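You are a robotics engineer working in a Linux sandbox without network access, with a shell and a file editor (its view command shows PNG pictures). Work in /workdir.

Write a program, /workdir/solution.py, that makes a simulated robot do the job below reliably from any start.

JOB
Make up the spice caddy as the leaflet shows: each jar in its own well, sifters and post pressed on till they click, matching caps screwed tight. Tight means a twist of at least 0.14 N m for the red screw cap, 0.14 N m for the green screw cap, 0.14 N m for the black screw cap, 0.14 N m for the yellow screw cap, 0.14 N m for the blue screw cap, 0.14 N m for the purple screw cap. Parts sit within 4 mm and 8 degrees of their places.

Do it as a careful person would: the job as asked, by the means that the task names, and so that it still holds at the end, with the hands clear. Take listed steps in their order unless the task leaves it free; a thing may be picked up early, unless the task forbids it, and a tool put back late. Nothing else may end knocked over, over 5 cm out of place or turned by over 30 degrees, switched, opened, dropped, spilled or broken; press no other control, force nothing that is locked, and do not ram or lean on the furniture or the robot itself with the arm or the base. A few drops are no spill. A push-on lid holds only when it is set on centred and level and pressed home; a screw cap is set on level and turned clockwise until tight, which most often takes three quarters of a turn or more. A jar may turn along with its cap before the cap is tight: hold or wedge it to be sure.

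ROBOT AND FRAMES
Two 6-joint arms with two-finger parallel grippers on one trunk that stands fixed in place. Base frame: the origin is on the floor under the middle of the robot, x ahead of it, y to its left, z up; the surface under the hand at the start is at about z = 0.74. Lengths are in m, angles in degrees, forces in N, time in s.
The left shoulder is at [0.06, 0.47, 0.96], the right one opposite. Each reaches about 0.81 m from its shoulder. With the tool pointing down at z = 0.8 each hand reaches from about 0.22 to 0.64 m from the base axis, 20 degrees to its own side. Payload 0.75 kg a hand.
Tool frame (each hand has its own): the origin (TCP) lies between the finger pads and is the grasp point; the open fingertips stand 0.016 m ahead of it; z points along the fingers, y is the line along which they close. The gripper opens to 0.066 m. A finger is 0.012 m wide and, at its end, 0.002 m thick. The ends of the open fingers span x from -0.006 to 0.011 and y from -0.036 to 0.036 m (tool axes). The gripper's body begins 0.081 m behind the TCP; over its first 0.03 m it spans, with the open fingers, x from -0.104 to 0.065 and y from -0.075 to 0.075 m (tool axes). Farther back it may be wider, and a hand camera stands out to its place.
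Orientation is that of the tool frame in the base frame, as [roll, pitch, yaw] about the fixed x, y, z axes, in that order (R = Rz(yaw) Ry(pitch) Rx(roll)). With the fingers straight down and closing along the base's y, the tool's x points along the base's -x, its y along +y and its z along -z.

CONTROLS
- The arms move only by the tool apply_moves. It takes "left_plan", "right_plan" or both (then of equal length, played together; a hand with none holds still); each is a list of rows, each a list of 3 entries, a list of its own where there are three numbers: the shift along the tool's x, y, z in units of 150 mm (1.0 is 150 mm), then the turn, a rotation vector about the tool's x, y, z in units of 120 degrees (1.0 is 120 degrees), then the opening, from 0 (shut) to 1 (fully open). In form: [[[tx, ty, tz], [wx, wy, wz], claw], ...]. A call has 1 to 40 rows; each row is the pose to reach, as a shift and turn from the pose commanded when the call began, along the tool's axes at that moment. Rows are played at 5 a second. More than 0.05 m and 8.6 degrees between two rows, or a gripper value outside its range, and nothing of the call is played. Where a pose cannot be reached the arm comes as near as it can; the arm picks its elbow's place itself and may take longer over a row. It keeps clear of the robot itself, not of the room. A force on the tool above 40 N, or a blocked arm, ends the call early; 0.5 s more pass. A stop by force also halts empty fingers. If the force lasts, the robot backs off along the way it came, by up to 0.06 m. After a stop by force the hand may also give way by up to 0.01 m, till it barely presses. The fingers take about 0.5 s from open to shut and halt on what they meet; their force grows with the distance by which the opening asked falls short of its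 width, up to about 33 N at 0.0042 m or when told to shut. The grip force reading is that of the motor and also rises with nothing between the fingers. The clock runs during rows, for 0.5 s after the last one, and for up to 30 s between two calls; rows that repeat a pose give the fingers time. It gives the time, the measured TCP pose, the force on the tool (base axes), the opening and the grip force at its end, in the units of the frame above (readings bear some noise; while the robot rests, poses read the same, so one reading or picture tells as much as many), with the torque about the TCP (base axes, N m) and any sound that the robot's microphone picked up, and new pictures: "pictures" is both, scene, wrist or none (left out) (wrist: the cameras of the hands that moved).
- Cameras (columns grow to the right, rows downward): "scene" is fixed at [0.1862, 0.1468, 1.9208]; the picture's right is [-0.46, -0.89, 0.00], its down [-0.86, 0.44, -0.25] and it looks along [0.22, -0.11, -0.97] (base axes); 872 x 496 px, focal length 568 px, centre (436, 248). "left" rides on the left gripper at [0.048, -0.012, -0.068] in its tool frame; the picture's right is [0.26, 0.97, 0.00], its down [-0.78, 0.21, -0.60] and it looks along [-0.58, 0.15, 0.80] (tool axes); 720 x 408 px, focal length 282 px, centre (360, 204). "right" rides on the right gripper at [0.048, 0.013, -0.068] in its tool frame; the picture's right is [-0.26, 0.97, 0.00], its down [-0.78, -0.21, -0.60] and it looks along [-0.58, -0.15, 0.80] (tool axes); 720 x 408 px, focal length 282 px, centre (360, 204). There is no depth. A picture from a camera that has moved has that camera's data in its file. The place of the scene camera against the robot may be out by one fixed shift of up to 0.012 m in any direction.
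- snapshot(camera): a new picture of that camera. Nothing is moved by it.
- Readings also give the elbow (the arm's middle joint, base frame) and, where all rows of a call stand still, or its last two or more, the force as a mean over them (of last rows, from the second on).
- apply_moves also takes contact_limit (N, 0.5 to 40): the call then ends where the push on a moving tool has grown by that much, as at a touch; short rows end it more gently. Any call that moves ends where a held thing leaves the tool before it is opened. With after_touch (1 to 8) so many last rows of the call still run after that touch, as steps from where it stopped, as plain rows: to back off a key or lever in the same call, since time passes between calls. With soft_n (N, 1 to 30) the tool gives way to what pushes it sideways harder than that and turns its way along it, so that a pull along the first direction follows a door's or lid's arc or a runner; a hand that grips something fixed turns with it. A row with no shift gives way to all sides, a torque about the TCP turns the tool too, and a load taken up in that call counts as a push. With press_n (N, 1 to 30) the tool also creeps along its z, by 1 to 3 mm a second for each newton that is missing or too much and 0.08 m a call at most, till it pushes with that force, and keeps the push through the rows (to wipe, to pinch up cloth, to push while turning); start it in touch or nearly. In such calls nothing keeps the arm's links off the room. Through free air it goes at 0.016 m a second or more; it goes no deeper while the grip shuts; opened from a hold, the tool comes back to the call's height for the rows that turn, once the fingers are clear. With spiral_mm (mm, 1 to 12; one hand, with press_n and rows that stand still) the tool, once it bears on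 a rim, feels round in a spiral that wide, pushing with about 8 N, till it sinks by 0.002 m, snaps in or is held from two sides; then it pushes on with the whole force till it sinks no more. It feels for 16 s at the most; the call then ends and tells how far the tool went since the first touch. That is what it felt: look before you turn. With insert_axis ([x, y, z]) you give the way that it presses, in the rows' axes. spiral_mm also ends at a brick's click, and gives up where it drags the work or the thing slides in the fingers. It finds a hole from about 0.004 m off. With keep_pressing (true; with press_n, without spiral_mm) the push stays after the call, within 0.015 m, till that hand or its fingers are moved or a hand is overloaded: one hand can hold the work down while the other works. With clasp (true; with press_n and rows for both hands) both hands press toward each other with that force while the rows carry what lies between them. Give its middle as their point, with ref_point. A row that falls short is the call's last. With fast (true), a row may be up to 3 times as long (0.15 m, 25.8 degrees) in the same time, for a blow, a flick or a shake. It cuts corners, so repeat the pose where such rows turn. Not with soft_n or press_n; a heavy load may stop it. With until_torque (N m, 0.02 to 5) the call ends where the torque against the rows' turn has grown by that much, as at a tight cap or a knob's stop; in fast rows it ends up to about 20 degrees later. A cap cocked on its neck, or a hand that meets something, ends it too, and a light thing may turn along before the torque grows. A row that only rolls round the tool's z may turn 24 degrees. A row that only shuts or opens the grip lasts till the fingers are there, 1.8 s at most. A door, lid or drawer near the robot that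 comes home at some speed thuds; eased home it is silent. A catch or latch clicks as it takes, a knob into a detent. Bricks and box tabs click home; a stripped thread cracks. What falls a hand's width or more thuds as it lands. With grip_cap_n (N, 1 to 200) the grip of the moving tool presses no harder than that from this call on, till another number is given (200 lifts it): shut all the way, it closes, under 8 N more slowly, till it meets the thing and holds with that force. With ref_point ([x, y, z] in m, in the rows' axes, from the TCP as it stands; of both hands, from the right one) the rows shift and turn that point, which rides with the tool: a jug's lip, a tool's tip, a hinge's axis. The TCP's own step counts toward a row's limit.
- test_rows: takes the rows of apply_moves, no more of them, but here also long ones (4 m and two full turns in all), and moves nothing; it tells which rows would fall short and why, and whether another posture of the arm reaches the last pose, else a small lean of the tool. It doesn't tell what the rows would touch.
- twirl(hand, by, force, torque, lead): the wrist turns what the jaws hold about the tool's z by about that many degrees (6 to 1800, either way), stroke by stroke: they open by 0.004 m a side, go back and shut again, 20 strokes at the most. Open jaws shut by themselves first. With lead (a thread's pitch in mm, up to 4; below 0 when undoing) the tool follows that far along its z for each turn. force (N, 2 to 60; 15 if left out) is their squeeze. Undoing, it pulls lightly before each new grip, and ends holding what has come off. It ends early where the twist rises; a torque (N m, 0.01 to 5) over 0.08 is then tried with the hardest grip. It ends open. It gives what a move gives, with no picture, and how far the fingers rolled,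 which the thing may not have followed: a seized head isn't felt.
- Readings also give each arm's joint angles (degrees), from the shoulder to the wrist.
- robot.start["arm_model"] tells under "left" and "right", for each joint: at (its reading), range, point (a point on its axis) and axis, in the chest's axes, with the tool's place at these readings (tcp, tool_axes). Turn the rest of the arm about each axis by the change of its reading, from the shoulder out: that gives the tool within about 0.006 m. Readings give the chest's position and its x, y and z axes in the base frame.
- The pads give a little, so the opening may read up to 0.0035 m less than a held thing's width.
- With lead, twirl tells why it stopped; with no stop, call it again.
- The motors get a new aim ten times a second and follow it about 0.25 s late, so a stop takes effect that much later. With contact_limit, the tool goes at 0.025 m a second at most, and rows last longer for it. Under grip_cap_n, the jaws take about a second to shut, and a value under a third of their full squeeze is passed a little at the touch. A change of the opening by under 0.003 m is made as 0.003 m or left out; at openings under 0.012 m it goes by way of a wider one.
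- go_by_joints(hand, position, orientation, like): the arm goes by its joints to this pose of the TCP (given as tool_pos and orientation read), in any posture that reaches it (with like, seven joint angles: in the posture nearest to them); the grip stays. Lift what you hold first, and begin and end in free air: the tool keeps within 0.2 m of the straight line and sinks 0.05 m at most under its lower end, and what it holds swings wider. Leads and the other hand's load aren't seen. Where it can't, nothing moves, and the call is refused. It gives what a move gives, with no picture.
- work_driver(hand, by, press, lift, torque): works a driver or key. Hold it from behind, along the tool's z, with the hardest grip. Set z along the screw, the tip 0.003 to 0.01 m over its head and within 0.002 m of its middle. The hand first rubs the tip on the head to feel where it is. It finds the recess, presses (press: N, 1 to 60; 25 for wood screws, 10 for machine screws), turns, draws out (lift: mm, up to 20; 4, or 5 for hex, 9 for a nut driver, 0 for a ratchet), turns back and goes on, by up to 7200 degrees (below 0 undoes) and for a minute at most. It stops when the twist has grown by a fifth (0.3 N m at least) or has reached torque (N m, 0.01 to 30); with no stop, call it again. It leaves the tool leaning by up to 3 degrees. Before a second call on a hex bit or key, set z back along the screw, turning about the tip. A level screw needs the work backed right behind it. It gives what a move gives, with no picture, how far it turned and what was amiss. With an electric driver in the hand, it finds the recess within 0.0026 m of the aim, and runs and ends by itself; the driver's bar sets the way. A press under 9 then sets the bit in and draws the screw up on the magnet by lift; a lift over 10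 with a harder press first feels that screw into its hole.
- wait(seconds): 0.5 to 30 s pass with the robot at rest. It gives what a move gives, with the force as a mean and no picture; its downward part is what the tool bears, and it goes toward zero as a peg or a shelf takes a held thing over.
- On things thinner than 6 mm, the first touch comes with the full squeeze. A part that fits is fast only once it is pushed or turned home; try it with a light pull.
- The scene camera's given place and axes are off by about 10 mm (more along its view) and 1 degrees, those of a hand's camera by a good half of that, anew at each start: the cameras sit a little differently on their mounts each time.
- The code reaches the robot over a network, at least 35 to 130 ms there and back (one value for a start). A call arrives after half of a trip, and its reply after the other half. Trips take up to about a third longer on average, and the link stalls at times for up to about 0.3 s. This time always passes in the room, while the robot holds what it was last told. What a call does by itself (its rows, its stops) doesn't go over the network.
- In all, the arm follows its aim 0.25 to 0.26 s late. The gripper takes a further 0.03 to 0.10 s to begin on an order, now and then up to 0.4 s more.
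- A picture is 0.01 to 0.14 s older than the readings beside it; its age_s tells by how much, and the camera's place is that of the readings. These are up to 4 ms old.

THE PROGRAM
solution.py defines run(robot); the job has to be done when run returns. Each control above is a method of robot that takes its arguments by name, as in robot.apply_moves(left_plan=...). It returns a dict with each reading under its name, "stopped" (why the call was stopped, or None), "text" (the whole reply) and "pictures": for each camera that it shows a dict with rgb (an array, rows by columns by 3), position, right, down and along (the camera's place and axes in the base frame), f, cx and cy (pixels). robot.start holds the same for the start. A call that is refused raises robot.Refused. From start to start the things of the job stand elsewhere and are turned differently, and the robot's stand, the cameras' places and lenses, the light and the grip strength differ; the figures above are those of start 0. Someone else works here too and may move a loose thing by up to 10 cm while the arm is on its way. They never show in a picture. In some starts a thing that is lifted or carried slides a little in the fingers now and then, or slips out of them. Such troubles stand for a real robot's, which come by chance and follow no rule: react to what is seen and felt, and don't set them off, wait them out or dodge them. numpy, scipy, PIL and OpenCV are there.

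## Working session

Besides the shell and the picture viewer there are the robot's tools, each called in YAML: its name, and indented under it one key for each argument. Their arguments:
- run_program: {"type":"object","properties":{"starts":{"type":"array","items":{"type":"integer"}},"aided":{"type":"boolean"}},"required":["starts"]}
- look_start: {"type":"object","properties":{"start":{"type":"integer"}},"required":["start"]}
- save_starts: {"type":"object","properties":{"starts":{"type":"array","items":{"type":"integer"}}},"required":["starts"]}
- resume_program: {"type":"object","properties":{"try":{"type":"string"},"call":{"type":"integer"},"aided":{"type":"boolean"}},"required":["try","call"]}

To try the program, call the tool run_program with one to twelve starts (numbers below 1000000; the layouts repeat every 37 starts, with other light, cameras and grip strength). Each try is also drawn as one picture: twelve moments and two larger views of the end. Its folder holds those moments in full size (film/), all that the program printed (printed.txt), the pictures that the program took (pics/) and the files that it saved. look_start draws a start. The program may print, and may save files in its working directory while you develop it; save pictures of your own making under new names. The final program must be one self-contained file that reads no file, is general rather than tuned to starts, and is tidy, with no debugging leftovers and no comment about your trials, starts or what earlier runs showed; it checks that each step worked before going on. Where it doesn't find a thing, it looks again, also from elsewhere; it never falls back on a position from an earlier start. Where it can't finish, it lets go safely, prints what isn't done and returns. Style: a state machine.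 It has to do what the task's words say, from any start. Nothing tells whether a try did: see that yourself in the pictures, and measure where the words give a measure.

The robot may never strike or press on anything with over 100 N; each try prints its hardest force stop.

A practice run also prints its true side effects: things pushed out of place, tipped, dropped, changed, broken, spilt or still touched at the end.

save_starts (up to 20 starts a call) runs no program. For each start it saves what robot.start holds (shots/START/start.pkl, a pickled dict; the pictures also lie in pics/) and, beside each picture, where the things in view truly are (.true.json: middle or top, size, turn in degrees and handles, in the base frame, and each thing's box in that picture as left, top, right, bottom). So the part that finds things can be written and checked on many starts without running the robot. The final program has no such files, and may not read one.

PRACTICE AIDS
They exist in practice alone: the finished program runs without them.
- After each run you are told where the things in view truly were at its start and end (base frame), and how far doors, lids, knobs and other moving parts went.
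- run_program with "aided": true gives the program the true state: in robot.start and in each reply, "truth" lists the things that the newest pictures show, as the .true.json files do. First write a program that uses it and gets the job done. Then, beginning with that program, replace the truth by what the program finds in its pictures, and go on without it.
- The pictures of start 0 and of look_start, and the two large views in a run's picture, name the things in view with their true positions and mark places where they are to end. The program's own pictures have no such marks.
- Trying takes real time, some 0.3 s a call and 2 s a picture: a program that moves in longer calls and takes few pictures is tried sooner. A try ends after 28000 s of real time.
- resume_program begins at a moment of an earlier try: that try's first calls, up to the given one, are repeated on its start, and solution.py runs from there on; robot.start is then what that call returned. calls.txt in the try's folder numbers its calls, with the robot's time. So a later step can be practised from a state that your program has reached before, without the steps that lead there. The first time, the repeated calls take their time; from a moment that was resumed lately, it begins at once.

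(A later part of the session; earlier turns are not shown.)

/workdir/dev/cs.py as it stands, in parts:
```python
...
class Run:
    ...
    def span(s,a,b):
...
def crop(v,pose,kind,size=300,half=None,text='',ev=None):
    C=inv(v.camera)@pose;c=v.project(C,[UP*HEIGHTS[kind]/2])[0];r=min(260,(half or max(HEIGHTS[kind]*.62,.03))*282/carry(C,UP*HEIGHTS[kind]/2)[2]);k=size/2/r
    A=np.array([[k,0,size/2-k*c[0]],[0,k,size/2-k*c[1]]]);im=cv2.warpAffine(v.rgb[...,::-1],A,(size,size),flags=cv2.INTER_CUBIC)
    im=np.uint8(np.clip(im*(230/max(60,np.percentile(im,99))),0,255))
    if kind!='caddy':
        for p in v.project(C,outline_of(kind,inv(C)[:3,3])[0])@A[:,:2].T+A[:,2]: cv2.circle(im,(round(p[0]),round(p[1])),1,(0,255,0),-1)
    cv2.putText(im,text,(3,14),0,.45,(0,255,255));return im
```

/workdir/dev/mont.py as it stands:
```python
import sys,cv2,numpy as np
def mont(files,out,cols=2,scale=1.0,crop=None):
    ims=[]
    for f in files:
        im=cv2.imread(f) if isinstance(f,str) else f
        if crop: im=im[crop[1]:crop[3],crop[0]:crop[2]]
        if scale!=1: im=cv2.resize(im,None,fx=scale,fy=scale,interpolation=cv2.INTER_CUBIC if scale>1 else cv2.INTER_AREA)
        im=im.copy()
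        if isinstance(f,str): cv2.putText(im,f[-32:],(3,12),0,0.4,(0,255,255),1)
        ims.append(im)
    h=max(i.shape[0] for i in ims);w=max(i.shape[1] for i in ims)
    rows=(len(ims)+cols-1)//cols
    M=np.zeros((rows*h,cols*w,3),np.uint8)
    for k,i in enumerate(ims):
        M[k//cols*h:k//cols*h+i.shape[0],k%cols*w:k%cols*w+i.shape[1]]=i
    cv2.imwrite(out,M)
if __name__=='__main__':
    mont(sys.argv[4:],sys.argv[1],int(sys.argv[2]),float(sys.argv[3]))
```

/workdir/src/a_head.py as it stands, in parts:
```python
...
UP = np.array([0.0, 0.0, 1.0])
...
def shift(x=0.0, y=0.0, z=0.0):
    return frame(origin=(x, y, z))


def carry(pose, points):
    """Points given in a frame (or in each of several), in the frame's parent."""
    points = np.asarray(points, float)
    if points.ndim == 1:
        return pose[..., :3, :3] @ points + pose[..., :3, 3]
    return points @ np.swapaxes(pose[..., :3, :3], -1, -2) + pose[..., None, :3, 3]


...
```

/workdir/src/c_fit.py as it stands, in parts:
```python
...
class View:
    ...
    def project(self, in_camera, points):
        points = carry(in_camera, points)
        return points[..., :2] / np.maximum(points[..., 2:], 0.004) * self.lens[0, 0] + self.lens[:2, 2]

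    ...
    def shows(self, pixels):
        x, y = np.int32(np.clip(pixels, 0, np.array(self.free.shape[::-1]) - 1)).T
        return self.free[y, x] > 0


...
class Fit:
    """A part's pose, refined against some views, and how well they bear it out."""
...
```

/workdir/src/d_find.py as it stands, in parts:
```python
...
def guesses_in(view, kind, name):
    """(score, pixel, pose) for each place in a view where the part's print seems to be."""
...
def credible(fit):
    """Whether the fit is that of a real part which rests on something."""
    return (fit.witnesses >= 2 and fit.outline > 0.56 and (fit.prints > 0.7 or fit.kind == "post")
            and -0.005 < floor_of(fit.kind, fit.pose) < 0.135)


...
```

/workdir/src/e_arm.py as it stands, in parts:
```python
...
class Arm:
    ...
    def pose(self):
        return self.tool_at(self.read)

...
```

run_program:
  starts: [100,101,102,103,104,105,106]
  aided: true

```text
start 100: the program ran to its end; ended at 2376 s after 1687 calls; force stops 0; side effects: none; picture: runs/018_start100/film.png
truly, at the start (base frame, m): spice caddy middle [0.533, 0.079, 0.769], turned -97.0 degrees; square paprika jar middle [0.368, 0.169, 0.792], turned 137.0 degrees; square thyme jar middle [0.46, 0.396, 0.802], turned 58.0 degrees; square pepper jar middle [0.357, 0.468, 0.802], turned 17.0 degrees; square mustard jar middle [0.549, 0.474, 0.802], turned -72.0 degrees; square salt jar middle [0.359, 0.001, 0.792], turned -169.0 degrees; square onion jar middle [0.579, 0.237, 0.782], turned -101.0 degrees; sifter middle [0.449, -0.205, 0.756], turned -18.0 degrees; red screw cap middle [0.671, -0.125, 0.753], turned 92.0 degrees; sifter middle [0.64, -0.377, 0.756], turned 78.0 degrees; green screw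 cap middle [0.71, -0.336, 0.753], turned 103.0 degrees; sifter middle [0.446, -0.405, 0.756], turned -31.0 degrees; black screw cap middle [0.63, -0.464, 0.753], turned 20.0 degrees; sifter middle [0.531, -0.166, 0.752], turned 54.0 degrees; yellow screw cap middle [0.546, -0.369, 0.763], turned -90.0 degrees; sifter middle [0.428, -0.122, 0.746], turned -64.0 degrees
truly, at the end (base frame, m): spice caddy middle [0.407, 0.144, 0.769], turned -89.0 degrees; square paprika jar middle [0.36, 0.224, 0.802], turned -179.0 degrees; square thyme jar middle [0.361, 0.144, 0.802], turned -2.0 degrees; square pepper jar middle [0.362, 0.063, 0.802], turned -91.0 degrees; square mustard jar middle [0.451, 0.225, 0.802], turned 178.0 degrees; square salt jar middle [0.453, 0.145, 0.802], turned -92.0 degrees; square onion jar middle [0.454, 0.065, 0.802], turned -2.0 degrees; red screw cap middle [0.671, -0.125, 0.753], turned 92.0 degrees; green screw cap middle [0.361, 0.144, 0.847], turned -31.0 degrees; black screw cap middle [0.362, 0.063, 0.847], turned -106.0 degrees; yellow screw cap middle [0.451, 0.225, 0.847], turned 163.0 degrees; sifter middle [0.36, 0.224, 0.851], turned -50.0 degrees; blue screw cap middle [0.453, 0.145, 0.848], turned -87.0 degrees; purple screw cap middle [0.454, 0.065, 0.847], turned -45.0 degrees; carrying post middle [0.407, 0.144, 0.847], turned -18.0 degrees; slate board middle [0.504, 0.416, 0.745], turned -79.0 degrees
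Not done: the paprika cap (there is no way to take the paprika cap)

start 101: the program ran to its end; ended at 1274 s after 975 calls; force stops 0; side effects: sc salt is still touched; sc salt cap is still touched; picture: runs/018_start101/film.png
truly, at the start (base frame, m): spice caddy middle [0.517, 0.073, 0.769], turned -90.0 degrees; square paprika jar middle [0.307, 0.266, 0.792], turned -19.0 degrees; square thyme jar middle [0.407, 0.555, 0.802], turned 69.0 degrees; square pepper jar middle [0.507, 0.273, 0.792], turned 19.0 degrees; square mustard jar middle [0.499, 0.504, 0.802], turned -81.0 degrees; square salt jar middle [0.336, 0.537, 0.802], turned -132.0 degrees; square onion jar middle [0.402, 0.407, 0.802], turned 10.0 degrees; sifter middle [0.372, 0.015, 0.746], turned -23.0 degrees; red screw cap middle [0.565, -0.204, 0.763], turned 12.0 degrees; sifter middle [0.54, -0.119, 0.753], turned -11.0 degrees; green screw cap middle [0.62, -0.102, 0.753], turned 10.0 degrees; sifter middle [0.742, -0.326, 0.746], turned -100.0 degrees; black screw cap middle [0.585, -0.413, 0.753], turned 155.0 degrees; sifter middle [0.319, -0.398, 0.746], turned 9.0 degrees; yellow screw cap middle [0.496, -0.319, 0.763], turned -90.0 degrees; sifter middle [0.508, -0.444, 0.746], turned 33.0 degrees
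truly, at the end (base frame, m): spice caddy middle [0.449, 0.173, 0.769], turned -91.0 degrees; square paprika jar middle [0.405, 0.252, 0.802], turned -91.0 degrees; square thyme jar middle [0.403, 0.173, 0.802], turned 89.0 degrees; square pepper jar middle [0.401, 0.093, 0.802], turned -91.0 degrees; square mustard jar middle [0.497, 0.252, 0.802], turned 179.0 degrees; square salt jar middle [0.491, 0.175, 0.805], turned -91.0 degrees; square onion jar middle [0.493, 0.092, 0.802], turned 1.0 degrees; sifter middle [0.405, 0.252, 0.851], turned -64.0 degrees; red screw cap middle [0.565, -0.204, 0.763], turned 12.0 degrees; sifter middle [0.497, 0.252, 0.851], turned 147.0 degrees; green screw cap middle [0.62, -0.102, 0.753], turned 10.0 degrees; sifter middle [0.742, -0.326, 0.746], turned -100.0 degrees; black screw cap middle [0.585, -0.413, 0.753], turned 155.0 degrees; sifter middle [0.403, 0.173, 0.851], turned 80.0 degrees; yellow screw cap middle [0.496, -0.319, 0.763], turned -90.0 degrees; blue screw cap middle [0.486, 0.179, 0.85], turned -107.0 degrees
0, 0, 0)], 0.01)
    ~~~~~~~~~~^^^^^^^^^^^^^^^^^^^^^^^^^^^^^^^^^^^^^^^^^^^^^^^^^^^^^^^^^^^^^^^^^^^^^^^^^^^^^^^^^^
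  File "solution.py", line 1059, in sweep
    self.play(part)
    ~~~~~~~~~^^^^^^
  File "solution.py", line 1044, in play
    reply = self.robot.apply_moves(**{self.side + "_plan": rows}, **options)
  File "solution.py", line 2256, in apply_moves
    if _tm.time() - _T0 > LIMIT or _S['n'] > STOP or _S.get('tr', 0) > 14: raise TimeoutError('dev limit')
                                                                           ^^^^^^^^^^^^^^^^^^^^^^^^^^^^^^^
TimeoutError: dev limit

start 102: the program ran to its end; ended at 2381 s after 1927 calls; force stops 0; side effects: none; picture: runs/018_start102/film.png
truly, at the start (base frame, m): spice caddy middle [0.533, 0.073, 0.769], turned -93.0 degrees; square paprika jar middle [0.534, 0.257, 0.792], turned 80.0 degrees; square thyme jar middle [0.318, 0.629, 0.762], turned 86.0 degrees; square pepper jar middle [0.404, 0.642, 0.762], turned 16.0 degrees; square mustard jar middle [0.505, 0.479, 0.802], turned -85.0 degrees; square salt jar middle [0.502, 0.367, 0.802], turned -118.0 degrees; square onion jar middle [0.309, 0.451, 0.802], turned 46.0 degrees; sifter middle [0.382, -0.134, 0.756], turned -165.0 degrees; red screw cap middle [0.651, -0.158, 0.753], turned -13.0 degrees; sifter middle [0.419, -0.255, 0.756], turned 28.0 degrees; green screw cap middle [0.306, -0.087, 0.753], turned 180.0 degrees; sifter middle [0.458, -0.454, 0.746], turned -52.0 degrees; black screw cap middle [0.556, -0.408, 0.753], turned 14.0 degrees; sifter middle [0.637, -0.244, 0.751], turned -152.0 degrees; yellow screw cap middle [0.496, -0.319, 0.763], turned -90.0 degrees; sifter middle [0.307, -0.149, 0.756], turned -155.0 degrees
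truly, at the end (base frame, m): spice caddy middle [0.437, 0.17, 0.769], turned -94.0 degrees; square paprika jar middle [0.397, 0.253, 0.802], turned 83.0 degrees; square thyme jar middle [0.391, 0.173, 0.802], turned 173.0 degrees; square pepper jar middle [0.385, 0.093, 0.802], turned -95.0 degrees; square mustard jar middle [0.489, 0.246, 0.802], turned 173.0 degrees; square salt jar middle [0.483, 0.166, 0.802], turned -7.0 degrees; square onion jar middle [0.478, 0.086, 0.802], turned -4.0 degrees; red screw cap middle [0.397, 0.253, 0.847], turned -20.0 degrees; green screw cap middle [0.391, 0.173, 0.847], turned 9.0 degrees; black screw cap middle [0.385, 0.093, 0.847], turned -95.0 degrees; yellow screw cap middle [0.489, 0.246, 0.847], turned -101.0 degrees; blue screw cap middle [0.483, 0.166, 0.847], turned 158.0 degrees; purple screw cap middle [0.478, 0.086, 0.848], turned 154.0 degrees; carrying post middle [0.437, 0.17, 0.847], turned 55.0 degrees; tea light middle [0.4, -0.567, 0.748], turned -90.0 degrees; slate board middle [0.449, 0.432, 0.745], turned -92.0 degrees

start 103: the program ran to its end; ended at 782 s after 456 calls; force stops 0; side effects: none; picture: runs/018_start103/film.png
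truly, at the start (base frame, m): spice caddy middle [0.535, 0.082, 0.769], turned -83.0 degrees; square paprika jar middle [0.418, 0.42, 0.802], turned 135.0 degrees; square thyme jar middle [0.498, 0.261, 0.762], turned -8.0 degrees; square pepper jar middle [0.616, 0.268, 0.776], turned -1.0 degrees; square mustard jar middle [0.52, 0.494, 0.802], turned -79.0 degrees; square salt jar middle [0.709, 0.521, 0.762], turned 111.0 degrees; square onion jar middle [0.353, 0.523, 0.802], turned -30.0 degrees; sifter middle [0.504, -0.172, 0.756], turned -175.0 degrees; red screw cap middle [0.33, -0.053, 0.753], turned 93.0 degrees; sifter middle [0.409, -0.094, 0.746], turned 175.0 degrees; green screw cap middle [0.635, -0.311, 0.759], turned 168.0 degrees; sifter middle [0.295, -0.124, 0.753], turned 98.0 degrees; black screw cap middle [0.608, -0.414, 0.753], turned 157.0 degrees; sifter middle [0.388, -0.246, 0.756], turned -107.0 degrees; yellow screw cap middle [0.492, -0.311, 0.763], turned -91.0 degrees; sifter middle [0.486, -0.402, 0.746], turned -38.0 degrees
truly, at the end (base frame, m): spice caddy middle [0.432, 0.174, 0.769], turned -86.0 degrees; square paprika jar middle [0.411, 0.415, 0.802], turned 141.0 degrees; square thyme jar middle [0.561, 0.408, 0.802], turned 158.0 degrees; square pepper jar middle [0.357, 0.377, 0.802], turned -161.0 degrees; square mustard jar middle [0.472, 0.257, 0.802], turned -86.0 degrees; square salt jar middle [0.48, 0.431, 0.772], turned -111.0 degrees; square onion jar middle [0.483, 0.097, 0.802], turned -86.0 degrees; sifter middle [0.504, -0.172, 0.756], turned -175.0 degrees; red screw cap middle [0.33, -0.053, 0.753], turned 93.0 degrees; sifter middle [0.409, -0.094, 0.746], turned 175.0 degrees; green screw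 cap middle [0.635, -0.311, 0.759], turned 168.0 degrees; sifter middle [0.295, -0.124, 0.753], turned 98.0 degrees; black screw cap middle [0.608, -0.414, 0.753], turned 157.0 degrees; sifter middle [0.388, -0.246, 0.756], turned -107.0 degrees; yellow screw cap middle [0.562, -0.278, 0.763], turned -88.0 degrees; sifter middle [0.486, -0.402, 0.746], turned -38.0 degrees
0, 0, 0)], 0.01)
    ~~~~~~~~~~^^^^^^^^^^^^^^^^^^^^^^^^^^^^^^^^^^^^^^^^^^^^^^^^^^^^^^^^^^^^^^^^^^^^^^^^^^^^^^^^^^
  File "solution.py", line 1059, in sweep
    self.play(part)
    ~~~~~~~~~^^^^^^
  File "solution.py", line 1044, in play
    reply = self.robot.apply_moves(**{self.side + "_plan": rows}, **options)
  File "solution.py", line 2256, in apply_moves
    if _tm.time() - _T0 > LIMIT or _S['n'] > STOP or _S.get('tr', 0) > 14: raise TimeoutError('dev limit')
                                                                           ^^^^^^^^^^^^^^^^^^^^^^^^^^^^^^^
TimeoutError: dev limit

start 104: the program ran to its end; ended at 2473 s after 1818 calls; force stops 1, the hardest at 47 N; side effects: sc post is still touched; picture: runs/018_start104/film.png
truly, at the start (base frame, m): spice caddy middle [0.528, 0.045, 0.769], turned -84.0 degrees; square paprika jar middle [0.32, 0.218, 0.792], turned 19.0 degrees; square thyme jar middle [0.313, 0.376, 0.802], turned -173.0 degrees; square pepper jar middle [0.287, 0.591, 0.762], turned -79.0 degrees; square mustard jar middle [0.506, 0.472, 0.802], turned -72.0 degrees; square salt jar middle [0.409, 0.413, 0.802], turned 17.0 degrees; square onion jar middle [0.54, 0.227, 0.792], turned 171.0 degrees; sifter middle [0.569, -0.131, 0.746], turned 100.0 degrees; red screw cap middle [0.643, -0.444, 0.753], turned 1.0 degrees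; sifter middle [0.357, -0.131, 0.746], turned -142.0 degrees; green screw cap middle [0.348, -0.048, 0.753], turned 122.0 degrees; black screw cap middle [0.503, -0.452, 0.753], turned 43.0 degrees; sifter middle [0.429, -0.434, 0.746], turned 0.0 degrees; yellow screw cap middle [0.496, -0.369, 0.763], turned -90.0 degrees; sifter middle [0.495, -0.281, 0.756], turned -8.0 degrees; blue screw cap middle [0.667, -0.212, 0.753], turned -108.0 degrees
truly, at the end (base frame, m): spice caddy middle [0.414, 0.154, 0.769], turned -85.0 degrees; square paprika jar middle [0.362, 0.23, 0.802], turned 2.0 degrees; square thyme jar middle [0.368, 0.15, 0.802], turned 92.0 degrees; square pepper jar middle [0.374, 0.071, 0.802], turned 4.0 degrees; square mustard jar middle [0.454, 0.237, 0.802], turned -177.0 degrees; square salt jar middle [0.459, 0.158, 0.802], turned -85.0 degrees; square onion jar middle [0.467, 0.078, 0.802], turned 3.0 degrees; red screw cap middle [0.362, 0.23, 0.848], turned 0.0 degrees; green screw cap middle [0.368, 0.15, 0.847], turned -40.0 degrees; black screw cap middle [0.374, 0.071, 0.847], turned -71.0 degrees; yellow screw cap middle [0.454, 0.237, 0.847], turned -176.0 degrees; blue screw cap middle [0.459, 0.158, 0.847], turned -134.0 degrees; purple screw cap middle [0.467, 0.078, 0.847], turned 123.0 degrees; carrying post middle [0.226, 0.124, 0.8], turned -160.0 degrees; slate board middle [0.46, 0.415, 0.745], turned -79.0 degrees; tea light middle [0.4, -0.617, 0.748], turned -90.0 degrees
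0, 0, 0)], 0.01)
    ~~~~~~~~~~^^^^^^^^^^^^^^^^^^^^^^^^^^^^^^^^^^^^^^^^^^^^^^^^^^^^^^^^^^^^^^^^^^^^^^^^^^^^^^^^^^
  File "solution.py", line 1059, in sweep
    self.play(part)
    ~~~~~~~~~^^^^^^
  File "solution.py", line 1044, in play
    reply = self.robot.apply_moves(**{self.side + "_plan": rows}, **options)
  File "solution.py", line 2256, in apply_moves
    if _tm.time() - _T0 > LIMIT or _S['n'] > STOP or _S.get('tr', 0) > 14: raise TimeoutError('dev limit')
                                                                           ^^^^^^^^^^^^^^^^^^^^^^^^^^^^^^^
TimeoutError: dev limit

start 105: the program ran to its end; ended at 2596 s after 1796 calls; force stops 0; side effects: none; picture: runs/018_start105/film.png
truly, at the start (base frame, m): spice caddy middle [0.478, 0.042, 0.769], turned -85.0 degrees; square paprika jar middle [0.278, 0.229, 0.792], turned 156.0 degrees; square thyme jar middle [0.31, 0.446, 0.802], turned 45.0 degrees; square pepper jar middle [0.297, 0.592, 0.762], turned 6.0 degrees; square mustard jar middle [0.476, 0.448, 0.802], turned -82.0 degrees; square salt jar middle [0.554, 0.324, 0.802], turned 10.0 degrees; square onion jar middle [0.474, 0.591, 0.762], turned -64.0 degrees; sifter middle [0.377, -0.126, 0.746], turned -3.0 degrees; red screw cap middle [0.476, -0.296, 0.763], turned 119.0 degrees; sifter middle [0.32, -0.3, 0.756], turned -109.0 degrees; green screw cap middle [0.456, -0.137, 0.753], turned 65.0 degrees; sifter middle [0.271, -0.125, 0.746], turned -121.0 degrees; black screw cap middle [0.338, -0.453, 0.753], turned -80.0 degrees; sifter middle [0.298, -0.04, 0.746], turned -34.0 degrees; yellow screw cap middle [0.446, -0.369, 0.763], turned -90.0 degrees; sifter middle [0.558, -0.128, 0.746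], turned -4.0 degrees
truly, at the end (base frame, m): spice caddy middle [0.398, 0.129, 0.769], turned -86.0 degrees; square paprika jar middle [0.346, 0.205, 0.802], turned -176.0 degrees; square thyme jar middle [0.352, 0.126, 0.802], turned 2.0 degrees; square pepper jar middle [0.357, 0.046, 0.802], turned -89.0 degrees; square mustard jar middle [0.438, 0.213, 0.802], turned -176.0 degrees; square salt jar middle [0.443, 0.132, 0.802], turned 1.0 degrees; square onion jar middle [0.449, 0.053, 0.802], turned -179.0 degrees; red screw cap middle [0.476, -0.296, 0.763], turned 119.0 degrees; green screw cap middle [0.352, 0.126, 0.847], turned -88.0 degrees; black screw cap middle [0.357, 0.046, 0.847], turned 133.0 degrees; yellow screw cap middle [0.438, 0.213, 0.847], turned 167.0 degrees; sifter middle [0.558, -0.128, 0.746], turned -4.0 degrees; blue screw cap middle [0.443, 0.132, 0.847], turned 88.0 degrees; purple screw cap middle [0.449, 0.053, 0.847], turned -43.0 degrees; carrying post middle [0.453, 0.178, 0.788], turned -90.0 degrees; slate board middle [0.422, 0.399, 0.745], turned -89.0 degrees
Not done: the paprika sifter (the paprika sifter is nowhere to be seen)
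Not done: the paprika cap (an earlier step is open)
Not done: the post (the post is nowhere to be seen)

start 106: the program ran to its end; ended at 2140 s after 1475 calls; force stops 0; side effects: none; picture: runs/018_start106/film.png
truly, at the start (base frame, m): spice caddy middle [0.459, 0.052, 0.769], turned -93.0 degrees; square paprika jar middle [0.514, 0.36, 0.802], turned 133.0 degrees; square thyme jar middle [0.463, 0.218, 0.779], turned 92.0 degrees; square pepper jar middle [0.308, 0.402, 0.802], turned -86.0 degrees; square mustard jar middle [0.452, 0.46, 0.802], turned -80.0 degrees; square salt jar middle [0.36, 0.491, 0.802], turned -124.0 degrees; square onion jar middle [0.534, 0.443, 0.802], turned 32.0 degrees; sifter middle [0.582, -0.134, 0.746], turned -6.0 degrees; red screw cap middle [0.49, -0.463, 0.753], turned 129.0 degrees; sifter middle [0.384, -0.462, 0.746], turned 179.0 degrees; green screw cap middle [0.335, -0.14, 0.753], turned -107.0 degrees; sifter middle [0.284, -0.494, 0.746], turned 93.0 degrees; black screw cap middle [0.534, -0.335, 0.763], turned 106.0 degrees; sifter middle [0.304, -0.225, 0.756], turned 10.0 degrees; yellow screw cap middle [0.446, -0.369, 0.763], turned -90.0 degrees; sifter middle [0.422, -0.128, 0.746], turned 56.0 degrees
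truly, at the end (base frame, m): spice caddy middle [0.394, 0.118, 0.769], turned -94.0 degrees; square paprika jar middle [0.353, 0.201, 0.802], turned 86.0 degrees; square thyme jar middle [0.348, 0.121, 0.802], turned -96.0 degrees; square pepper jar middle [0.342, 0.041, 0.802], turned 173.0 degrees; square mustard jar middle [0.445, 0.194, 0.802], turned 173.0 degrees; square salt jar middle [0.44, 0.114, 0.802], turned 173.0 degrees; square onion jar middle [0.434, 0.034, 0.802], turned -95.0 degrees; sifter middle [0.582, -0.134, 0.746], turned -6.0 degrees; red screw cap middle [0.49, -0.463, 0.753], turned 129.0 degrees; green screw cap middle [0.348, 0.121, 0.847], turned 45.0 degrees; black screw cap middle [0.342, 0.041, 0.847], turned -42.0 degrees; yellow screw cap middle [0.445, 0.194, 0.847], turned 54.0 degrees; blue screw cap middle [0.44, 0.114, 0.847], turned -126.0 degrees; purple screw cap middle [0.434, 0.034, 0.849], turned -139.0 degrees; carrying post middle [0.394, 0.118, 0.847], turned 4.0 degrees; slate board middle [0.4, 0.409, 0.745], turned -87.0 degrees
Not done: the paprika sifter (the paprika sifter is nowhere to be seen)
Not done: the paprika cap (an earlier step is open)
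```

```bash
cd /workdir; for s in 100 101 102 103 104 105 106; do echo == $s; grep -E "TROUBLE|END|resync|!!" runs/018_start$s/log.txt | grep -v -E "torque grew|snap" | cut -c1-150; done
```

```text
== 100
121 303 TROUBLE pepper jar the pepper jar is nowhere to be seen
150 363 resync [ 0.3 -1.4  2.   0.8 -1.  -1.3]
211 456 resync [ 0.2 -1.5  2.2 -0.2 -1.5 -0. ]
1310 1848 resync [-0.5 -2.   2.3 -0.4 -1.  -0.8]
1335 1883 resync [ 0.5 -2.5  3.5  0.5 -1.9  0.2]
1429 2013 resync [-0.4  0.7 -2.2 -0.   1.  -0.3]
1494 2103 TROUBLE paprika cap there is no way to take the paprika cap
1496 2105 TROUBLE paprika cap there is no way to take the paprika cap
1498 2106 TROUBLE paprika cap there is no way to take the paprika cap
1500 2108 TROUBLE paprika cap there is no way to take the paprika cap
1502 2110 TROUBLE paprika cap there is no way to take the paprika cap
1504 2112 TROUBLE paprika cap there is no way to take the paprika cap
1506 2113 TROUBLE paprika cap there is no way to take the paprika cap
1508 2115 TROUBLE paprika cap there is no way to take the paprika cap
1510 2116 TROUBLE paprika cap there is no way to take the paprika cap
1559 2191 TROUBLE post the post is not to be seen in the hand
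1571 2218 TROUBLE post the post is not to be seen in the hand
1574 2222 TROUBLE post the post is not to be seen in the hand
1687 2376 END real 2813 cpu 152 rss 372
== 101
116 240 TROUBLE paprika sifter the paprika sifter is not to be seen in the hand
119 244 TROUBLE paprika sifter the paprika sifter is not to be seen in the hand
122 247 TROUBLE paprika sifter the paprika sifter is not to be seen in the hand
633 877 TROUBLE pepper sifter there is no way to take the pepper sifter
635 879 TROUBLE pepper sifter there is no way to take the pepper sifter
699 952 TROUBLE pepper sifter there is no way to take the pepper sifter
701 954 TROUBLE pepper sifter there is no way to take the pepper sifter
742 997 TROUBLE pepper sifter there is no way to take the pepper sifter
744 999 TROUBLE pepper sifter there is no way to take the pepper sifter
746 1000 TROUBLE pepper sifter there is no way to take the pepper sifter
748 1002 TROUBLE pepper sifter there is no way to take the pepper sifter
750 1004 TROUBLE pepper sifter there is no way to take the pepper sifter
806 1078 TROUBLE onion cap the fingers did not close on the onion cap
844 1118 TROUBLE onion cap the fingers did not close on the onion cap
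975 1274 TROUBLE salt cap the fingers did not close on the salt cap
975 1274 END real 1559 cpu 101 rss 208
== 102
130 261 TROUBLE paprika sifter the paprika sifter is not to be seen in the hand
830 1091 TROUBLE thyme sifter the thyme sifter is not to be seen in the hand
833 1095 TROUBLE thyme sifter the thyme sifter is not to be seen in the hand
836 1098 TROUBLE thyme sifter the thyme sifter is not to be seen in the hand
976 1282 TROUBLE onion cap the fingers did not close on the onion cap
1020 1324 TROUBLE onion cap the fingers did not close on the onion cap
1156 1486 TROUBLE salt cap the fingers did not close on the salt cap
1355 1726 resync [-0.1  1.2 -3.1 -0.2  0.9  0.6]
1657 2105 TROUBLE onion cap the fingers did not close on the onion cap
1678 2126 TROUBLE onion cap the fingers did not close on the onion cap
1829 2281 TROUBLE post the post does not go in
1927 2381 END real 3106 cpu 159 rss 355
== 103
116 278 TROUBLE paprika sifter the paprika sifter is nowhere to be seen
149 344 TROUBLE paprika sifter the paprika sifter is nowhere to be seen
184 409 TROUBLE paprika sifter the paprika sifter is nowhere to be seen
366 661 TROUBLE salt jar the salt jar is not to be seen in the hand
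369 665 TROUBLE salt jar the salt jar is not to be seen in the hand
372 668 TROUBLE salt jar the salt jar is not to be seen in the hand
431 756    !! None stopped in row 5 (left hand): the arm was blocked (hand on something outside); the commanded pose is now the measured one
431 756 TROUBLE salt jar stopped in row 5 (left hand): the arm was blocked (hand on something outside); the commanded pose is now the measured one
435 760    !! None stopped in row 5 (left hand): the arm was blocked (forearm on something outside); the commanded pose is now the measured one
435 760 TROUBLE salt jar stopped in row 5 (left hand): the arm was blocked (forearm on something outside); the commanded pose is now the measured one
438 764    !! None stopped in row 5 (left hand): the arm was blocked (forearm on something outside); the commanded pose is now the measured one
438 764 TROUBLE salt jar stopped in row 5 (left hand): the arm was blocked (forearm on something outside); the commanded pose is now the measured one
441 767    !! None stopped in row 4 (left hand): the arm was blocked; the commanded pose is now the measured one
441 767 TROUBLE salt jar stopped in row 4 (left hand): the arm was blocked; the commanded pose is now the measured one
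444 770    !! None stopped in row 5 (left hand): the arm was blocked (forearm on something outside); the commanded pose is now the measured one
444 770 TROUBLE salt jar stopped in row 5 (left hand): the arm was blocked (forearm on something outside); the commanded pose is now the measured one
447 773    !! None stopped in row 5 (left hand): the arm was blocked (forearm on something outside); the commanded pose is now the measured one
447 773 TROUBLE salt jar stopped in row 5 (left hand): the arm was blocked (forearm on something outside); the commanded pose is now the measured one
450 776    !! None stopped in row 4 (left hand): the arm was blocked (forearm on something outside); the commanded pose is now the measured one
450 776 TROUBLE salt jar stopped in row 4 (left hand): the arm was blocked (forearm on something outside); the commanded pose is now the measured one
453 779    !! None stopped in row 4 (left hand): the arm was blocked (forearm on something outside); the commanded pose is now the measured one
453 779 TROUBLE salt jar stopped in row 4 (left hand): the arm was blocked (forearm on something outside); the commanded pose is now the measured one
456 782    !! None stopped in row 4 (left hand): the arm was blocked (forearm on something outside); the commanded pose is now the measured one
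456 782 TROUBLE salt jar stopped in row 4 (left hand): the arm was blocked (forearm on something outside); the commanded pose is now the measured one
456 782 END real 864 cpu 99 rss 292
== 104
407 622    !! None stopped in row 1 (left hand): the force on the tool passed its limit at 47 N (the readings are from after the stop); the commanded 
407 622 TROUBLE pepper jar stopped in row 1 (left hand): the force on the tool passed its limit at 47 N (the readings are from after the stop); the co
423 650 TROUBLE pepper jar the pepper jar is not where it was
582 867 TROUBLE salt sifter the salt sifter is not to be seen in the hand
609 899 TROUBLE salt sifter the salt sifter is not to be seen in the hand
612 903 TROUBLE salt sifter the salt sifter is not to be seen in the hand
646 949 TROUBLE mustard sifter the mustard sifter is not to be seen in the hand
649 953 TROUBLE mustard sifter the mustard sifter is not to be seen in the hand
652 956 TROUBLE mustard sifter the mustard sifter is not to be seen in the hand
1252 1736 TROUBLE mustard cap the fingers did not close on the mustard cap
1297 1791 resync [-0.3 -2.3  2.2  0.7 -1.1 -0.4]
1576 2137 TROUBLE post the post does not go in
1665 2224 TROUBLE post the post does not go in
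1675 2235 TROUBLE post something is under the post
1751 2350    !! None stopped in row 1 (left hand): the held thing left the tool; the commanded pose is now the measured one
1751 2350 TROUBLE post stopped in row 1 (left hand): the held thing left the tool; the commanded pose is now the measured one
1786 2411 TROUBLE post the post is nowhere to be seen
1818 2473 TROUBLE post the post is nowhere to be seen
1818 2473 END real 3037 cpu 168 rss 236
== 105
114 273 TROUBLE paprika sifter the paprika sifter is nowhere to be seen
150 358 TROUBLE paprika sifter the paprika sifter is nowhere to be seen
184 432 TROUBLE paprika sifter the paprika sifter is nowhere to be seen
754 1190 TROUBLE salt sifter the salt sifter is not to be seen in the hand
757 1194 TROUBLE salt sifter the salt sifter is not to be seen in the hand
760 1198 TROUBLE salt sifter the salt sifter is not to be seen in the hand
1040 1551 TROUBLE onion cap the fingers did not close on the onion cap
1310 1921 TROUBLE pepper cap the pepper cap is not where it was
1334 1959 resync [-0.7 -2.1  2.1 -0.4 -0.9  0.4]
1651 2337 TROUBLE post the post does not go in
1696 2402 TROUBLE post the post did not click
1725 2452 resync [-0.6  0.6 -2.8  1.5  1.7 -0.2]
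1728 2456 TROUBLE post the post is nowhere to be seen
1761 2523 TROUBLE post the post is nowhere to be seen
1793 2588 TROUBLE post the post is nowhere to be seen
1796 2596 END real 3000 cpu 185 rss 294
== 106
113 269 TROUBLE paprika sifter the paprika sifter is nowhere to be seen
149 346 TROUBLE paprika sifter the paprika sifter is nowhere to be seen
184 428 TROUBLE paprika sifter the paprika sifter is nowhere to be seen
578 953 TROUBLE salt sifter the salt sifter is not to be seen in the hand
784 1224 TROUBLE onion cap the onion cap is not where it was
876 1345 TROUBLE onion cap the fingers did not close on the onion cap
1201 1806 resync [ 0.1 -2.6  3.6  1.8 -1.9 -0.5]
1409 2062 TROUBLE post the post does not go in
1475 2140 END real 2579 cpu 141 rss 292
```

```bash
cd /workdir; cat dev/cs.py dev/q6.py dev/lg.py; ls runs/018_start105/pics | head -5; ls runs/018_start105/pics | wc -l; df -h /workdir | tail -1
```

```text
"""offline access to the fit cases of runs"""
import pickle,sys,time,glob,re,json
from types import SimpleNamespace as NS
sys.path.insert(0,'/workdir/dev')
from mont import mont
D=lambda *a:0
for f in sorted(glob.glob('/workdir/src/*.py')): exec(compile(open(f).read(),f,'exec'))
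np.set_printoptions(suppress=True,linewidth=200)
ST=pickle.load(open('/workdir/shots/0/start.pkl','rb'));COL=dict(zip(SPICES,'purple blue yellow black green red'.split()))
def mkarm(side,errors,given):
    a=Arm.__new__(Arm);a.side,a.shoulder,a.errors,a.given_mount,a.blur,a.held,a.claw=side,SHOULDERS[side],errors,given,.8,None,1;return a
class Run:
    def __init__(s,d):
        s.d=d;x=pickle.load(open(f'/workdir/runs/{d}/dump.pkl','rb'));s.x=x;s.cases,s.replies,s.rooms=x['cases'],x['replies'],x['rooms'];s.off={}
        s.files=sorted(glob.glob(f'/workdir/runs/{d}/pics/*t.json'),key=lambda f:int(f.split('/')[-1].split('_')[0]));s.num=np.array([int(f.split('/')[-1].split('_')[0]) for f in s.files])
        s.keys=np.array([j['position']+j['along']+j['right'] for f in s.files for j in [json.load(open(f))]])
    def match(s,n,side,read,given):
        C=forward(side,read)@given;e=abs(s.keys-np.r_[C[:3,3],C[:3,2],C[:3,0]])@np.repeat([1,.1,.1],3)+1e-6*abs(s.num-n);return e.argmin(),e.min()
    def pic(s,*a): return cv2.imread(s.files[s.match(*a)[0]][:-4]+'png')[...,::-1]
    def view(s,v):
        n,side,read,width,err,given,K,free=v;a=mkarm(side,err,given);a.read,a.width=read,width
        o=View(a,dict(rgb=s.pic(n,side,read,given),f=K[0,0],cx=K[0,2]+.5,cy=K[1,2]+.5));o.n=n
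        if free is not None: o.free=cv2.imdecode(free,0)
        return o
    def views(s,c): return [s.view(v) for v in c['views']]
    def span(s,a,b):
        ref={v[1]:v for c in s.cases for v in c['views']};out=[];T={}
        for side in ref:
            arm=mkarm(side,0,0);arm.sounds='';rd=[]
            for r in s.replies: arm.note(r);rd.append((arm.read,arm.width))
            C=forward(side,np.array([x[0] for x in rd]))@ref[side][5];T[side]=rd,np.c_[C[:,:3,3],C[:,:3,2],C[:,:3,0]]
        for k,f in enumerate(s.files):
            side='left' if 'left' in f else 'right';rd,K=T[side];e=abs(K-s.keys[k])@np.repeat([1,.1,.1],3);e[s.num[k]:]=9;n=e.argmin()+1
            if s.num[k] and a<=n<=b: out.append(s.view((n,side,*rd[n-1],*ref[side][4:7],None)))
        return out
    def room(s,n):
        d=[x for x in s.rooms if x['n']<=n][-1];arms=[mkarm(h,a['errors'],a['given_mount']) for h,a in zip(('right','left'),d['arms'])];r=Room(arms[1])
        for a in arms: a.sounds='';a.note(s.replies[n-1])
        for p,v in zip((r.caddy,r.leaflet,*r.loose),d['parts']): vars(p).update(v)
        (r.front,r.wall),r.pads=d['edges'],[Part('pad',pose=p) for p in d['pads']];return r,arms
    def truth(s,c,pose):
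        kind,name=c['kind'],c['name'];key={'caddy':'spice caddy','jar':f'square {name.lower()} jar','sifter':'sifter','post':'post'}.get(kind) or COL[name]+' screw cap'
        p=carry(pose,UP*.029) if kind=='caddy' else centre_of(kind,pose);ts=[t for t in s.replies[c['views'][-1][0]-1].get('truth',[]) if key in t['name']]
        t=min(ts,key=lambda t:norm(t['centre']-p),default=None)
        return (p-t['centre'],t) if t and norm(p-t['centre'])<.012 else (None,None)
    def fit(s,c,views=None,**k):
        c=dict(c,**k);return best_fit(views or s.views(c),NS(**c),c['priors'],c['reach'],c['spread'],c['axes'])
def crop(v,pose,kind,size=300,half=None,text='',ev=None):
    C=inv(v.camera)@pose;c=v.project(C,[UP*HEIGHTS[kind]/2])[0];r=min(260,(half or max(HEIGHTS[kind]*.62,.03))*282/carry(C,UP*HEIGHTS[kind]/2)[2]);k=size/2/r
    A=np.array([[k,0,size/2-k*c[0]],[0,k,size/2-k*c[1]]]);im=cv2.warpAffine(v.rgb[...,::-1],A,(size,size),flags=cv2.INTER_CUBIC)
    im=np.uint8(np.clip(im*(230/max(60,np.percentile(im,99))),0,255))
    if kind!='caddy':
        for p in v.project(C,outline_of(kind,inv(C)[:3,3])[0])@A[:,:2].T+A[:,2]: cv2.circle(im,(round(p[0]),round(p[1])),1,(0,255,0),-1)
    cv2.putText(im,text,(3,14),0,.45,(0,255,255));return im
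exec(open('/workdir/dev/cs.py').read())
kind,want=sys.argv[1],sys.argv[2];ims=[]
for d in ('016_start45','016_start48','016_start54'):
    R=Run(d);cnt=0
    for i,c in enumerate(R.cases[:400]):
        if c['kind']!=kind: continue
        e,t=R.truth(c,c['pose'])
        if e is None: continue
        key='held' if c['axes'] is not None else 'seat' if t['centre'][2]>.83 else 'table'
        if key!=want: continue
        V=R.views(c);f=R.fit(c,V)
        if not eval(sys.argv[3]): continue
        cnt+=1
        if cnt%int(sys.argv[4]): continue
        ims.append(crop(V[-1],f.pose,kind,320,None,f'{d[-2:]} {i} t{tilt_of(f.pose):.0f}/{t["tilt"]} o{f.outline:.2f} p{f.prints:.1f}/{f.prints_due} z{t["centre"][2]}'))
print(len(ims));mont(ims[:15],'v/q.png',5)
"""python3 dev/lg.py RUNDIR a b [r] : log lines of calls a..b; r = raw replies"""
import sys,re,pickle
d,a,b=sys.argv[1],int(sys.argv[2]),int(sys.argv[3])
if 'r' in sys.argv[4:]:
    R=pickle.load(open(f'/workdir/runs/{d}/dump.pkl','rb'))['replies'];h='right' if 'R' in sys.argv else 'left';key=[x for x in sys.argv[4:] if len(x)>1]
    for n in range(a,b+1):
        r=R[n-1];print(n,r[h+'_joint angles'][:2]+r[h+'_joint angles'][3:],r[h+'_tool_pos'],[round(x) for x in r[h+'_contact_force']],r[h+'_ft_torque'][2],r[h+'_width'],*[(t['centre'],t['yaw'],t['tilt']) for k in key for t in r.get('truth',[]) if k in t['name']])
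else:
    for l in open(f'/workdir/runs/{d}/log.txt'):
        if l[0].isdigit() and a<=int(l.split()[0])<=b and ('STATE' not in l or 's' in sys.argv): print(re.sub(r' +',' ',re.sub(r'^(\d+) \d+',r'\1',l.rstrip()))[:160])
000_left.json
000_left.png
000_right.json
000_right.png
000_scene.json
748
/dev/vda        252G  5.3G   76G   7% /
```

```bash
cd /workdir; cat > dev/r1.py <<'E'
exec(open('/workdir/dev/cs.py').read())
ims=[]
for d,p in (('018_start105',(.558,-.128,.74)),('018_start106',(.582,-.134,.74))):
    R=Run(d);V=R.span(1,184);P=shift(*p)
    near=[v for v in V if v.shows(v.project(inv(v.camera),[p]))[0]]
    near.sort(key=lambda v:norm(v.camera[:3,3]-p))
    print(d,len(V),len(near))
    for v in near[:10]:
        g=[(round(float(s),2),((q[:3,3]-p)*1e3).round()) for s,_,q in guesses_in(v,'sifter','') if norm(q[:2,3]-p[:2])<.03]
        f=Fit([v],'sifter','',P,(4,3))
        print(v.n,v.arm.side,(v.camera[:3,3]-p).round(2),g,'p%.1f/%d o%.2f'%(f.prints,f.prints_due,f.outline))
    f=Fit(V,'sifter','',P,(14,6,3,2));print(f.prints,f.prints_due,f.outline,f.witnesses,f.pose[:3,3],credible(f))
    ims+=[crop(v,f.pose,'sifter',260,.05,str(v.n)) for v in near[:5]]
mont(ims,'v/q.png',5)
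E
python3 dev/r1.py; grep -E "found.*sifter" runs/018_start10[356]/log.txt | cut -c14-150
```

```text
018_start105 78 15
129 right [ 0.1  -0.06  0.15] [] p0.7/1 o0.62
56 left [-0.04  0.09  0.25] [] p0.7/1 o0.62
6 right [-0.06  0.13  0.24] [] p0.0/0 o0.34
27 right [ 0.12 -0.14  0.24] [] p1.0/1 o0.74
33 right [-0.25 -0.08  0.22] [] p0.0/0 o0.84
89 right [-0.32  0.04  0.15] [] p0.0/0 o0.71
86 right [-0.04 -0.32  0.14] [] p0.0/0 o0.83
121 right [-0.36 -0.05  0.16] [] p0.0/0 o0.71
39 right [-0.32 -0.1   0.23] [] p0.0/0 o0.86
61 left [-0.23  0.25  0.22] [] p0.0/0 o0.64
2.4691490332285566 3.0 0.8225309621548328 17 [ 0.5591692  -0.12806487  0.74011164] True
018_start106 78 23
158 right [-0.04  0.04  0.15] [] p0.9/1 o0.46
122 right [ 0.02 -0.08  0.17] [] p0.9/1 o0.57
127 right [ 0.09 -0.08  0.21] [] p0.0/0 o0.56
33 right [-0.02 -0.07  0.25] [] p0.7/1 o0.78
61 left [-0.09  0.11  0.24] [] p0.0/0 o0.54
23 right [-0.16 -0.05  0.24] [] p0.9/1 o0.49
163 right [ 0.13 -0.21  0.17] [] p0.0/0 o0.74
41 right [-0.21 -0.08  0.25] [] p0.0/0 o0.69
54 left [-0.    0.27  0.22] [] p0.0/0 o0.73
162 right [-0.32  0.07  0.15] [] p0.0/0 o0.80
4.190884629885356 5.0 0.8574359506872448 23 [ 0.58069977 -0.13324366  0.7398418 ] True
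t103/log.txt:86 188 found onion sifter p2.0/2.0 o0.90/396 w12 [ 0.5076 -0.1747  0.7566] t0.5 err[ 4 -3  1] tt0 #-1
t103/log.txt:86 188 found salt sifter p2.6/3.0 o0.90/394 w11 [ 0.3912 -0.248   0.7569] t0.3 err[ 3 -2  1] tt0 #-1
t103/log.txt:86 188 found mustard sifter p3.0/3.0 o0.89/278 w8 [ 0.7117 -0.1584  0.7469] t0.4 err[208  14  -9] tt0 #-1
t103/log.txt:86 188 found pepper sifter p7.0/7.0 o0.84/408 w11 [ 0.4876 -0.4052  0.7469] t0.2 err[ 2 -3  1] tt0 #-1
t103/log.txt:86 188 found thyme sifter p3.8/4.0 o0.81/540 w15 [ 0.4136 -0.0958  0.7463] t0.5 err[ 5 -2  0] tt0 #-1
t105/log.txt:82 181 found onion sifter p5.0/5.0 o0.92/338 w9 [ 0.5609 -0.2681  0.7562] t0.3 err[   3 -140   10] tt0 #-1
t105/log.txt:82 181 found salt sifter p2.0/2.0 o0.81/242 w8 [ 0.3209 -0.2994  0.7559] t0.4 err[1 1 0] tt0 #-1
t105/log.txt:82 181 found mustard sifter p4.7/5.0 o0.83/355 w9 [ 0.2993 -0.039   0.7461] t0.2 err[1 1 0] tt0 #-1
t105/log.txt:82 181 found pepper sifter p4.0/4.0 o0.85/321 w8 [ 0.2719 -0.1241  0.7462] t0.8 err[1 1 0] tt0 #-1
t105/log.txt:82 181 found thyme sifter p5.4/6.0 o0.87/410 w10 [ 0.378  -0.1251  0.7464] t0.7 err[1 1 0] tt0 #-1
t105/log.txt:778 1230 found salt sifter p3.0/4.0 o0.76/107 w3 [0.3969 0.44   0.7559] t0.2 err[1 1 0] tt0 #-1
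t106/log.txt:81 175 found onion sifter p3.0/3.0 o0.87/219 w6 [ 0.3024 -0.2239  0.7562] t0.4 err[-2  1  0] tt0 #-1
t106/log.txt:81 175 found salt sifter p3.0/3.0 o0.89/193 w6 [ 0.3825 -0.4617  0.7468] t0.3 err[-1  0  1] tt0 #-1
t106/log.txt:81 175 found mustard sifter p4.0/4.0 o0.86/232 w6 [ 0.2829 -0.4939  0.7468] t0.3 err[-1  0  1] tt0 #-1
t106/log.txt:81 175 found pepper sifter p6.0/6.0 o0.85/529 w15 [ 0.4206 -0.1268  0.7461] t0.3 err[-1  1  0] tt0 #-1
t106/log.txt:81 175 found thyme sifter p4.4/5.0 o0.83/508 w14 [ 0.5018 -0.1281  0.746 ] t0.8 err[80  0  0] tt0 #-1
```

View /workdir/v/q.png

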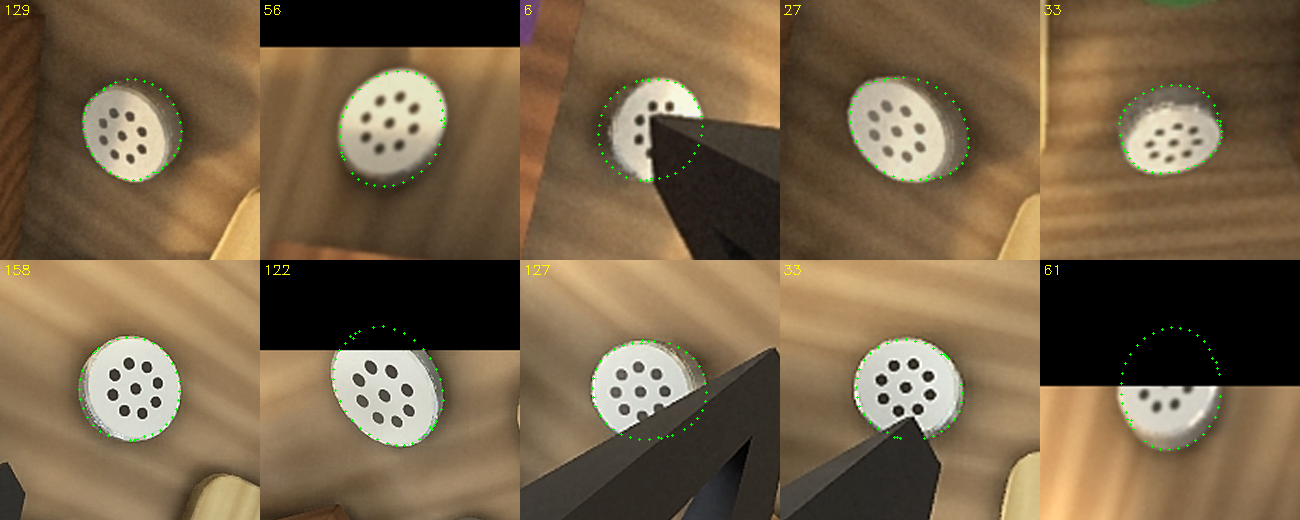

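```bash
cd /workdir; grep -n -A16 "^def stencil" src/b_print.py; grep -n "DOT_SPOTS\b" src/b_print.py; grep -n -A12 "^def as_seen" src/b_print.py; grep -n -A6 "^def cut_out" src/b_print.py; cat > dev/r1.py <<'E'
exec(open('/workdir/dev/cs.py').read())
_pk=peaks_in
for d,p,ns in (('018_start105',(.558,-.128,.74),(129,56,27)),('018_start106',(.582,-.134,.74),(158,122,33,23))):
    R=Run(d);V=[v for v in R.span(1,184) if v.n in ns]
    for v in V:
        def peaks_in(s,l,a):
            m=np.r_[carry(v.camera, UP * 0.15)[:2]];c=np.int32((p[:2]-m)*1000+230);print(v.n,c,s[c[1]-8:c[1]+9,c[0]-8:c[0]+9].max(initial=0),[round(float(s[tuple(k)]),2) for k in _pk(s,l,a)][:12]);return _pk(s,l,a)
        guesses_in(v,'sifter','')
E
python3 dev/r1.py
```

```text
51:def stencil(name):
52-    """The artwork at a tenth of its size, and the half extent of the part worth comparing."""
53-    art = cv2.GaussianBlur(np.float32(artwork(name)), (0, 0), 4)
54-    rows, columns = (np.array(art.shape) // 2) % 10
55-    small = np.ascontiguousarray(art[rows::10, columns::10])
56-    return small, np.array([12, 12] if name == DOTS else [small.shape[1] // 2 - 2, 9])
57-
58-
59-def slide(x, y):
60-    return np.array([[1.0, 0, x], [0, 1, y], [0, 0, 1]])
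61-
62-
63-def mapped(homography, points):
64-    out = np.asarray(points, float) @ homography[:, :2].T + homography[:, 2]
65-    return out[..., :2] / out[..., 2:]
66-
67-
25:DOT_SPOTS = np.r_[[(0, 0)], turn(2, np.arange(8) * np.pi / 4)[:, :2, 0] * 9.16]
33:        for x, y in DOT_SPOTS * 10:
75:def as_seen(name, homography):
76-    """The stencil, blurred as the camera blurs it under this view."""
77-    sheet, half = stencil(name)
78-    ends = mapped(homography, [(0, 0), (1, 0), (0, 1)])
79-    taps = grid(np.arange(-7, 8), np.arange(-7, 8))[:, ::-1] @ (ends[1:] - ends[0])
80-    kernel = np.exp(-(taps ** 2).sum(1) / (2 * CAMERA_BLUR ** 2)).reshape(15, 15)
81-    return middle_of(cv2.filter2D(sheet, -1, kernel / kernel.sum()), half)
82-
83-
84-def middle_of(image, half):
85-    row, column = np.array(image.shape[:2]) // 2
86-    return image[row - half[1]:row + half[1] + 1, column - half[0]:column + half[0] + 1]
87-
68:def cut_out(image, homography, half):
69-    """The part of the image that the homography puts within half of a plane's origin."""
70-    size = tuple(int(2 * h + 1) for h in half)
71-    return cv2.warpPerspective(image, homography @ slide(-half[0], -half[1]), size,
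72-                               flags=cv2.INTER_LINEAR | cv2.WARP_INVERSE_MAP)
73-
74-
27 [155 397] 0.44421872 [0.83]
56 [224 107] 0.45687833 []
129 [214 237] 0.43655637 []
23 [340 347] 0.55174416 []
33 [249 310] 0.49249315 []
122 [311 270] 0.4253793 [0.6]
158 [267 249] 0.53066695 []
```

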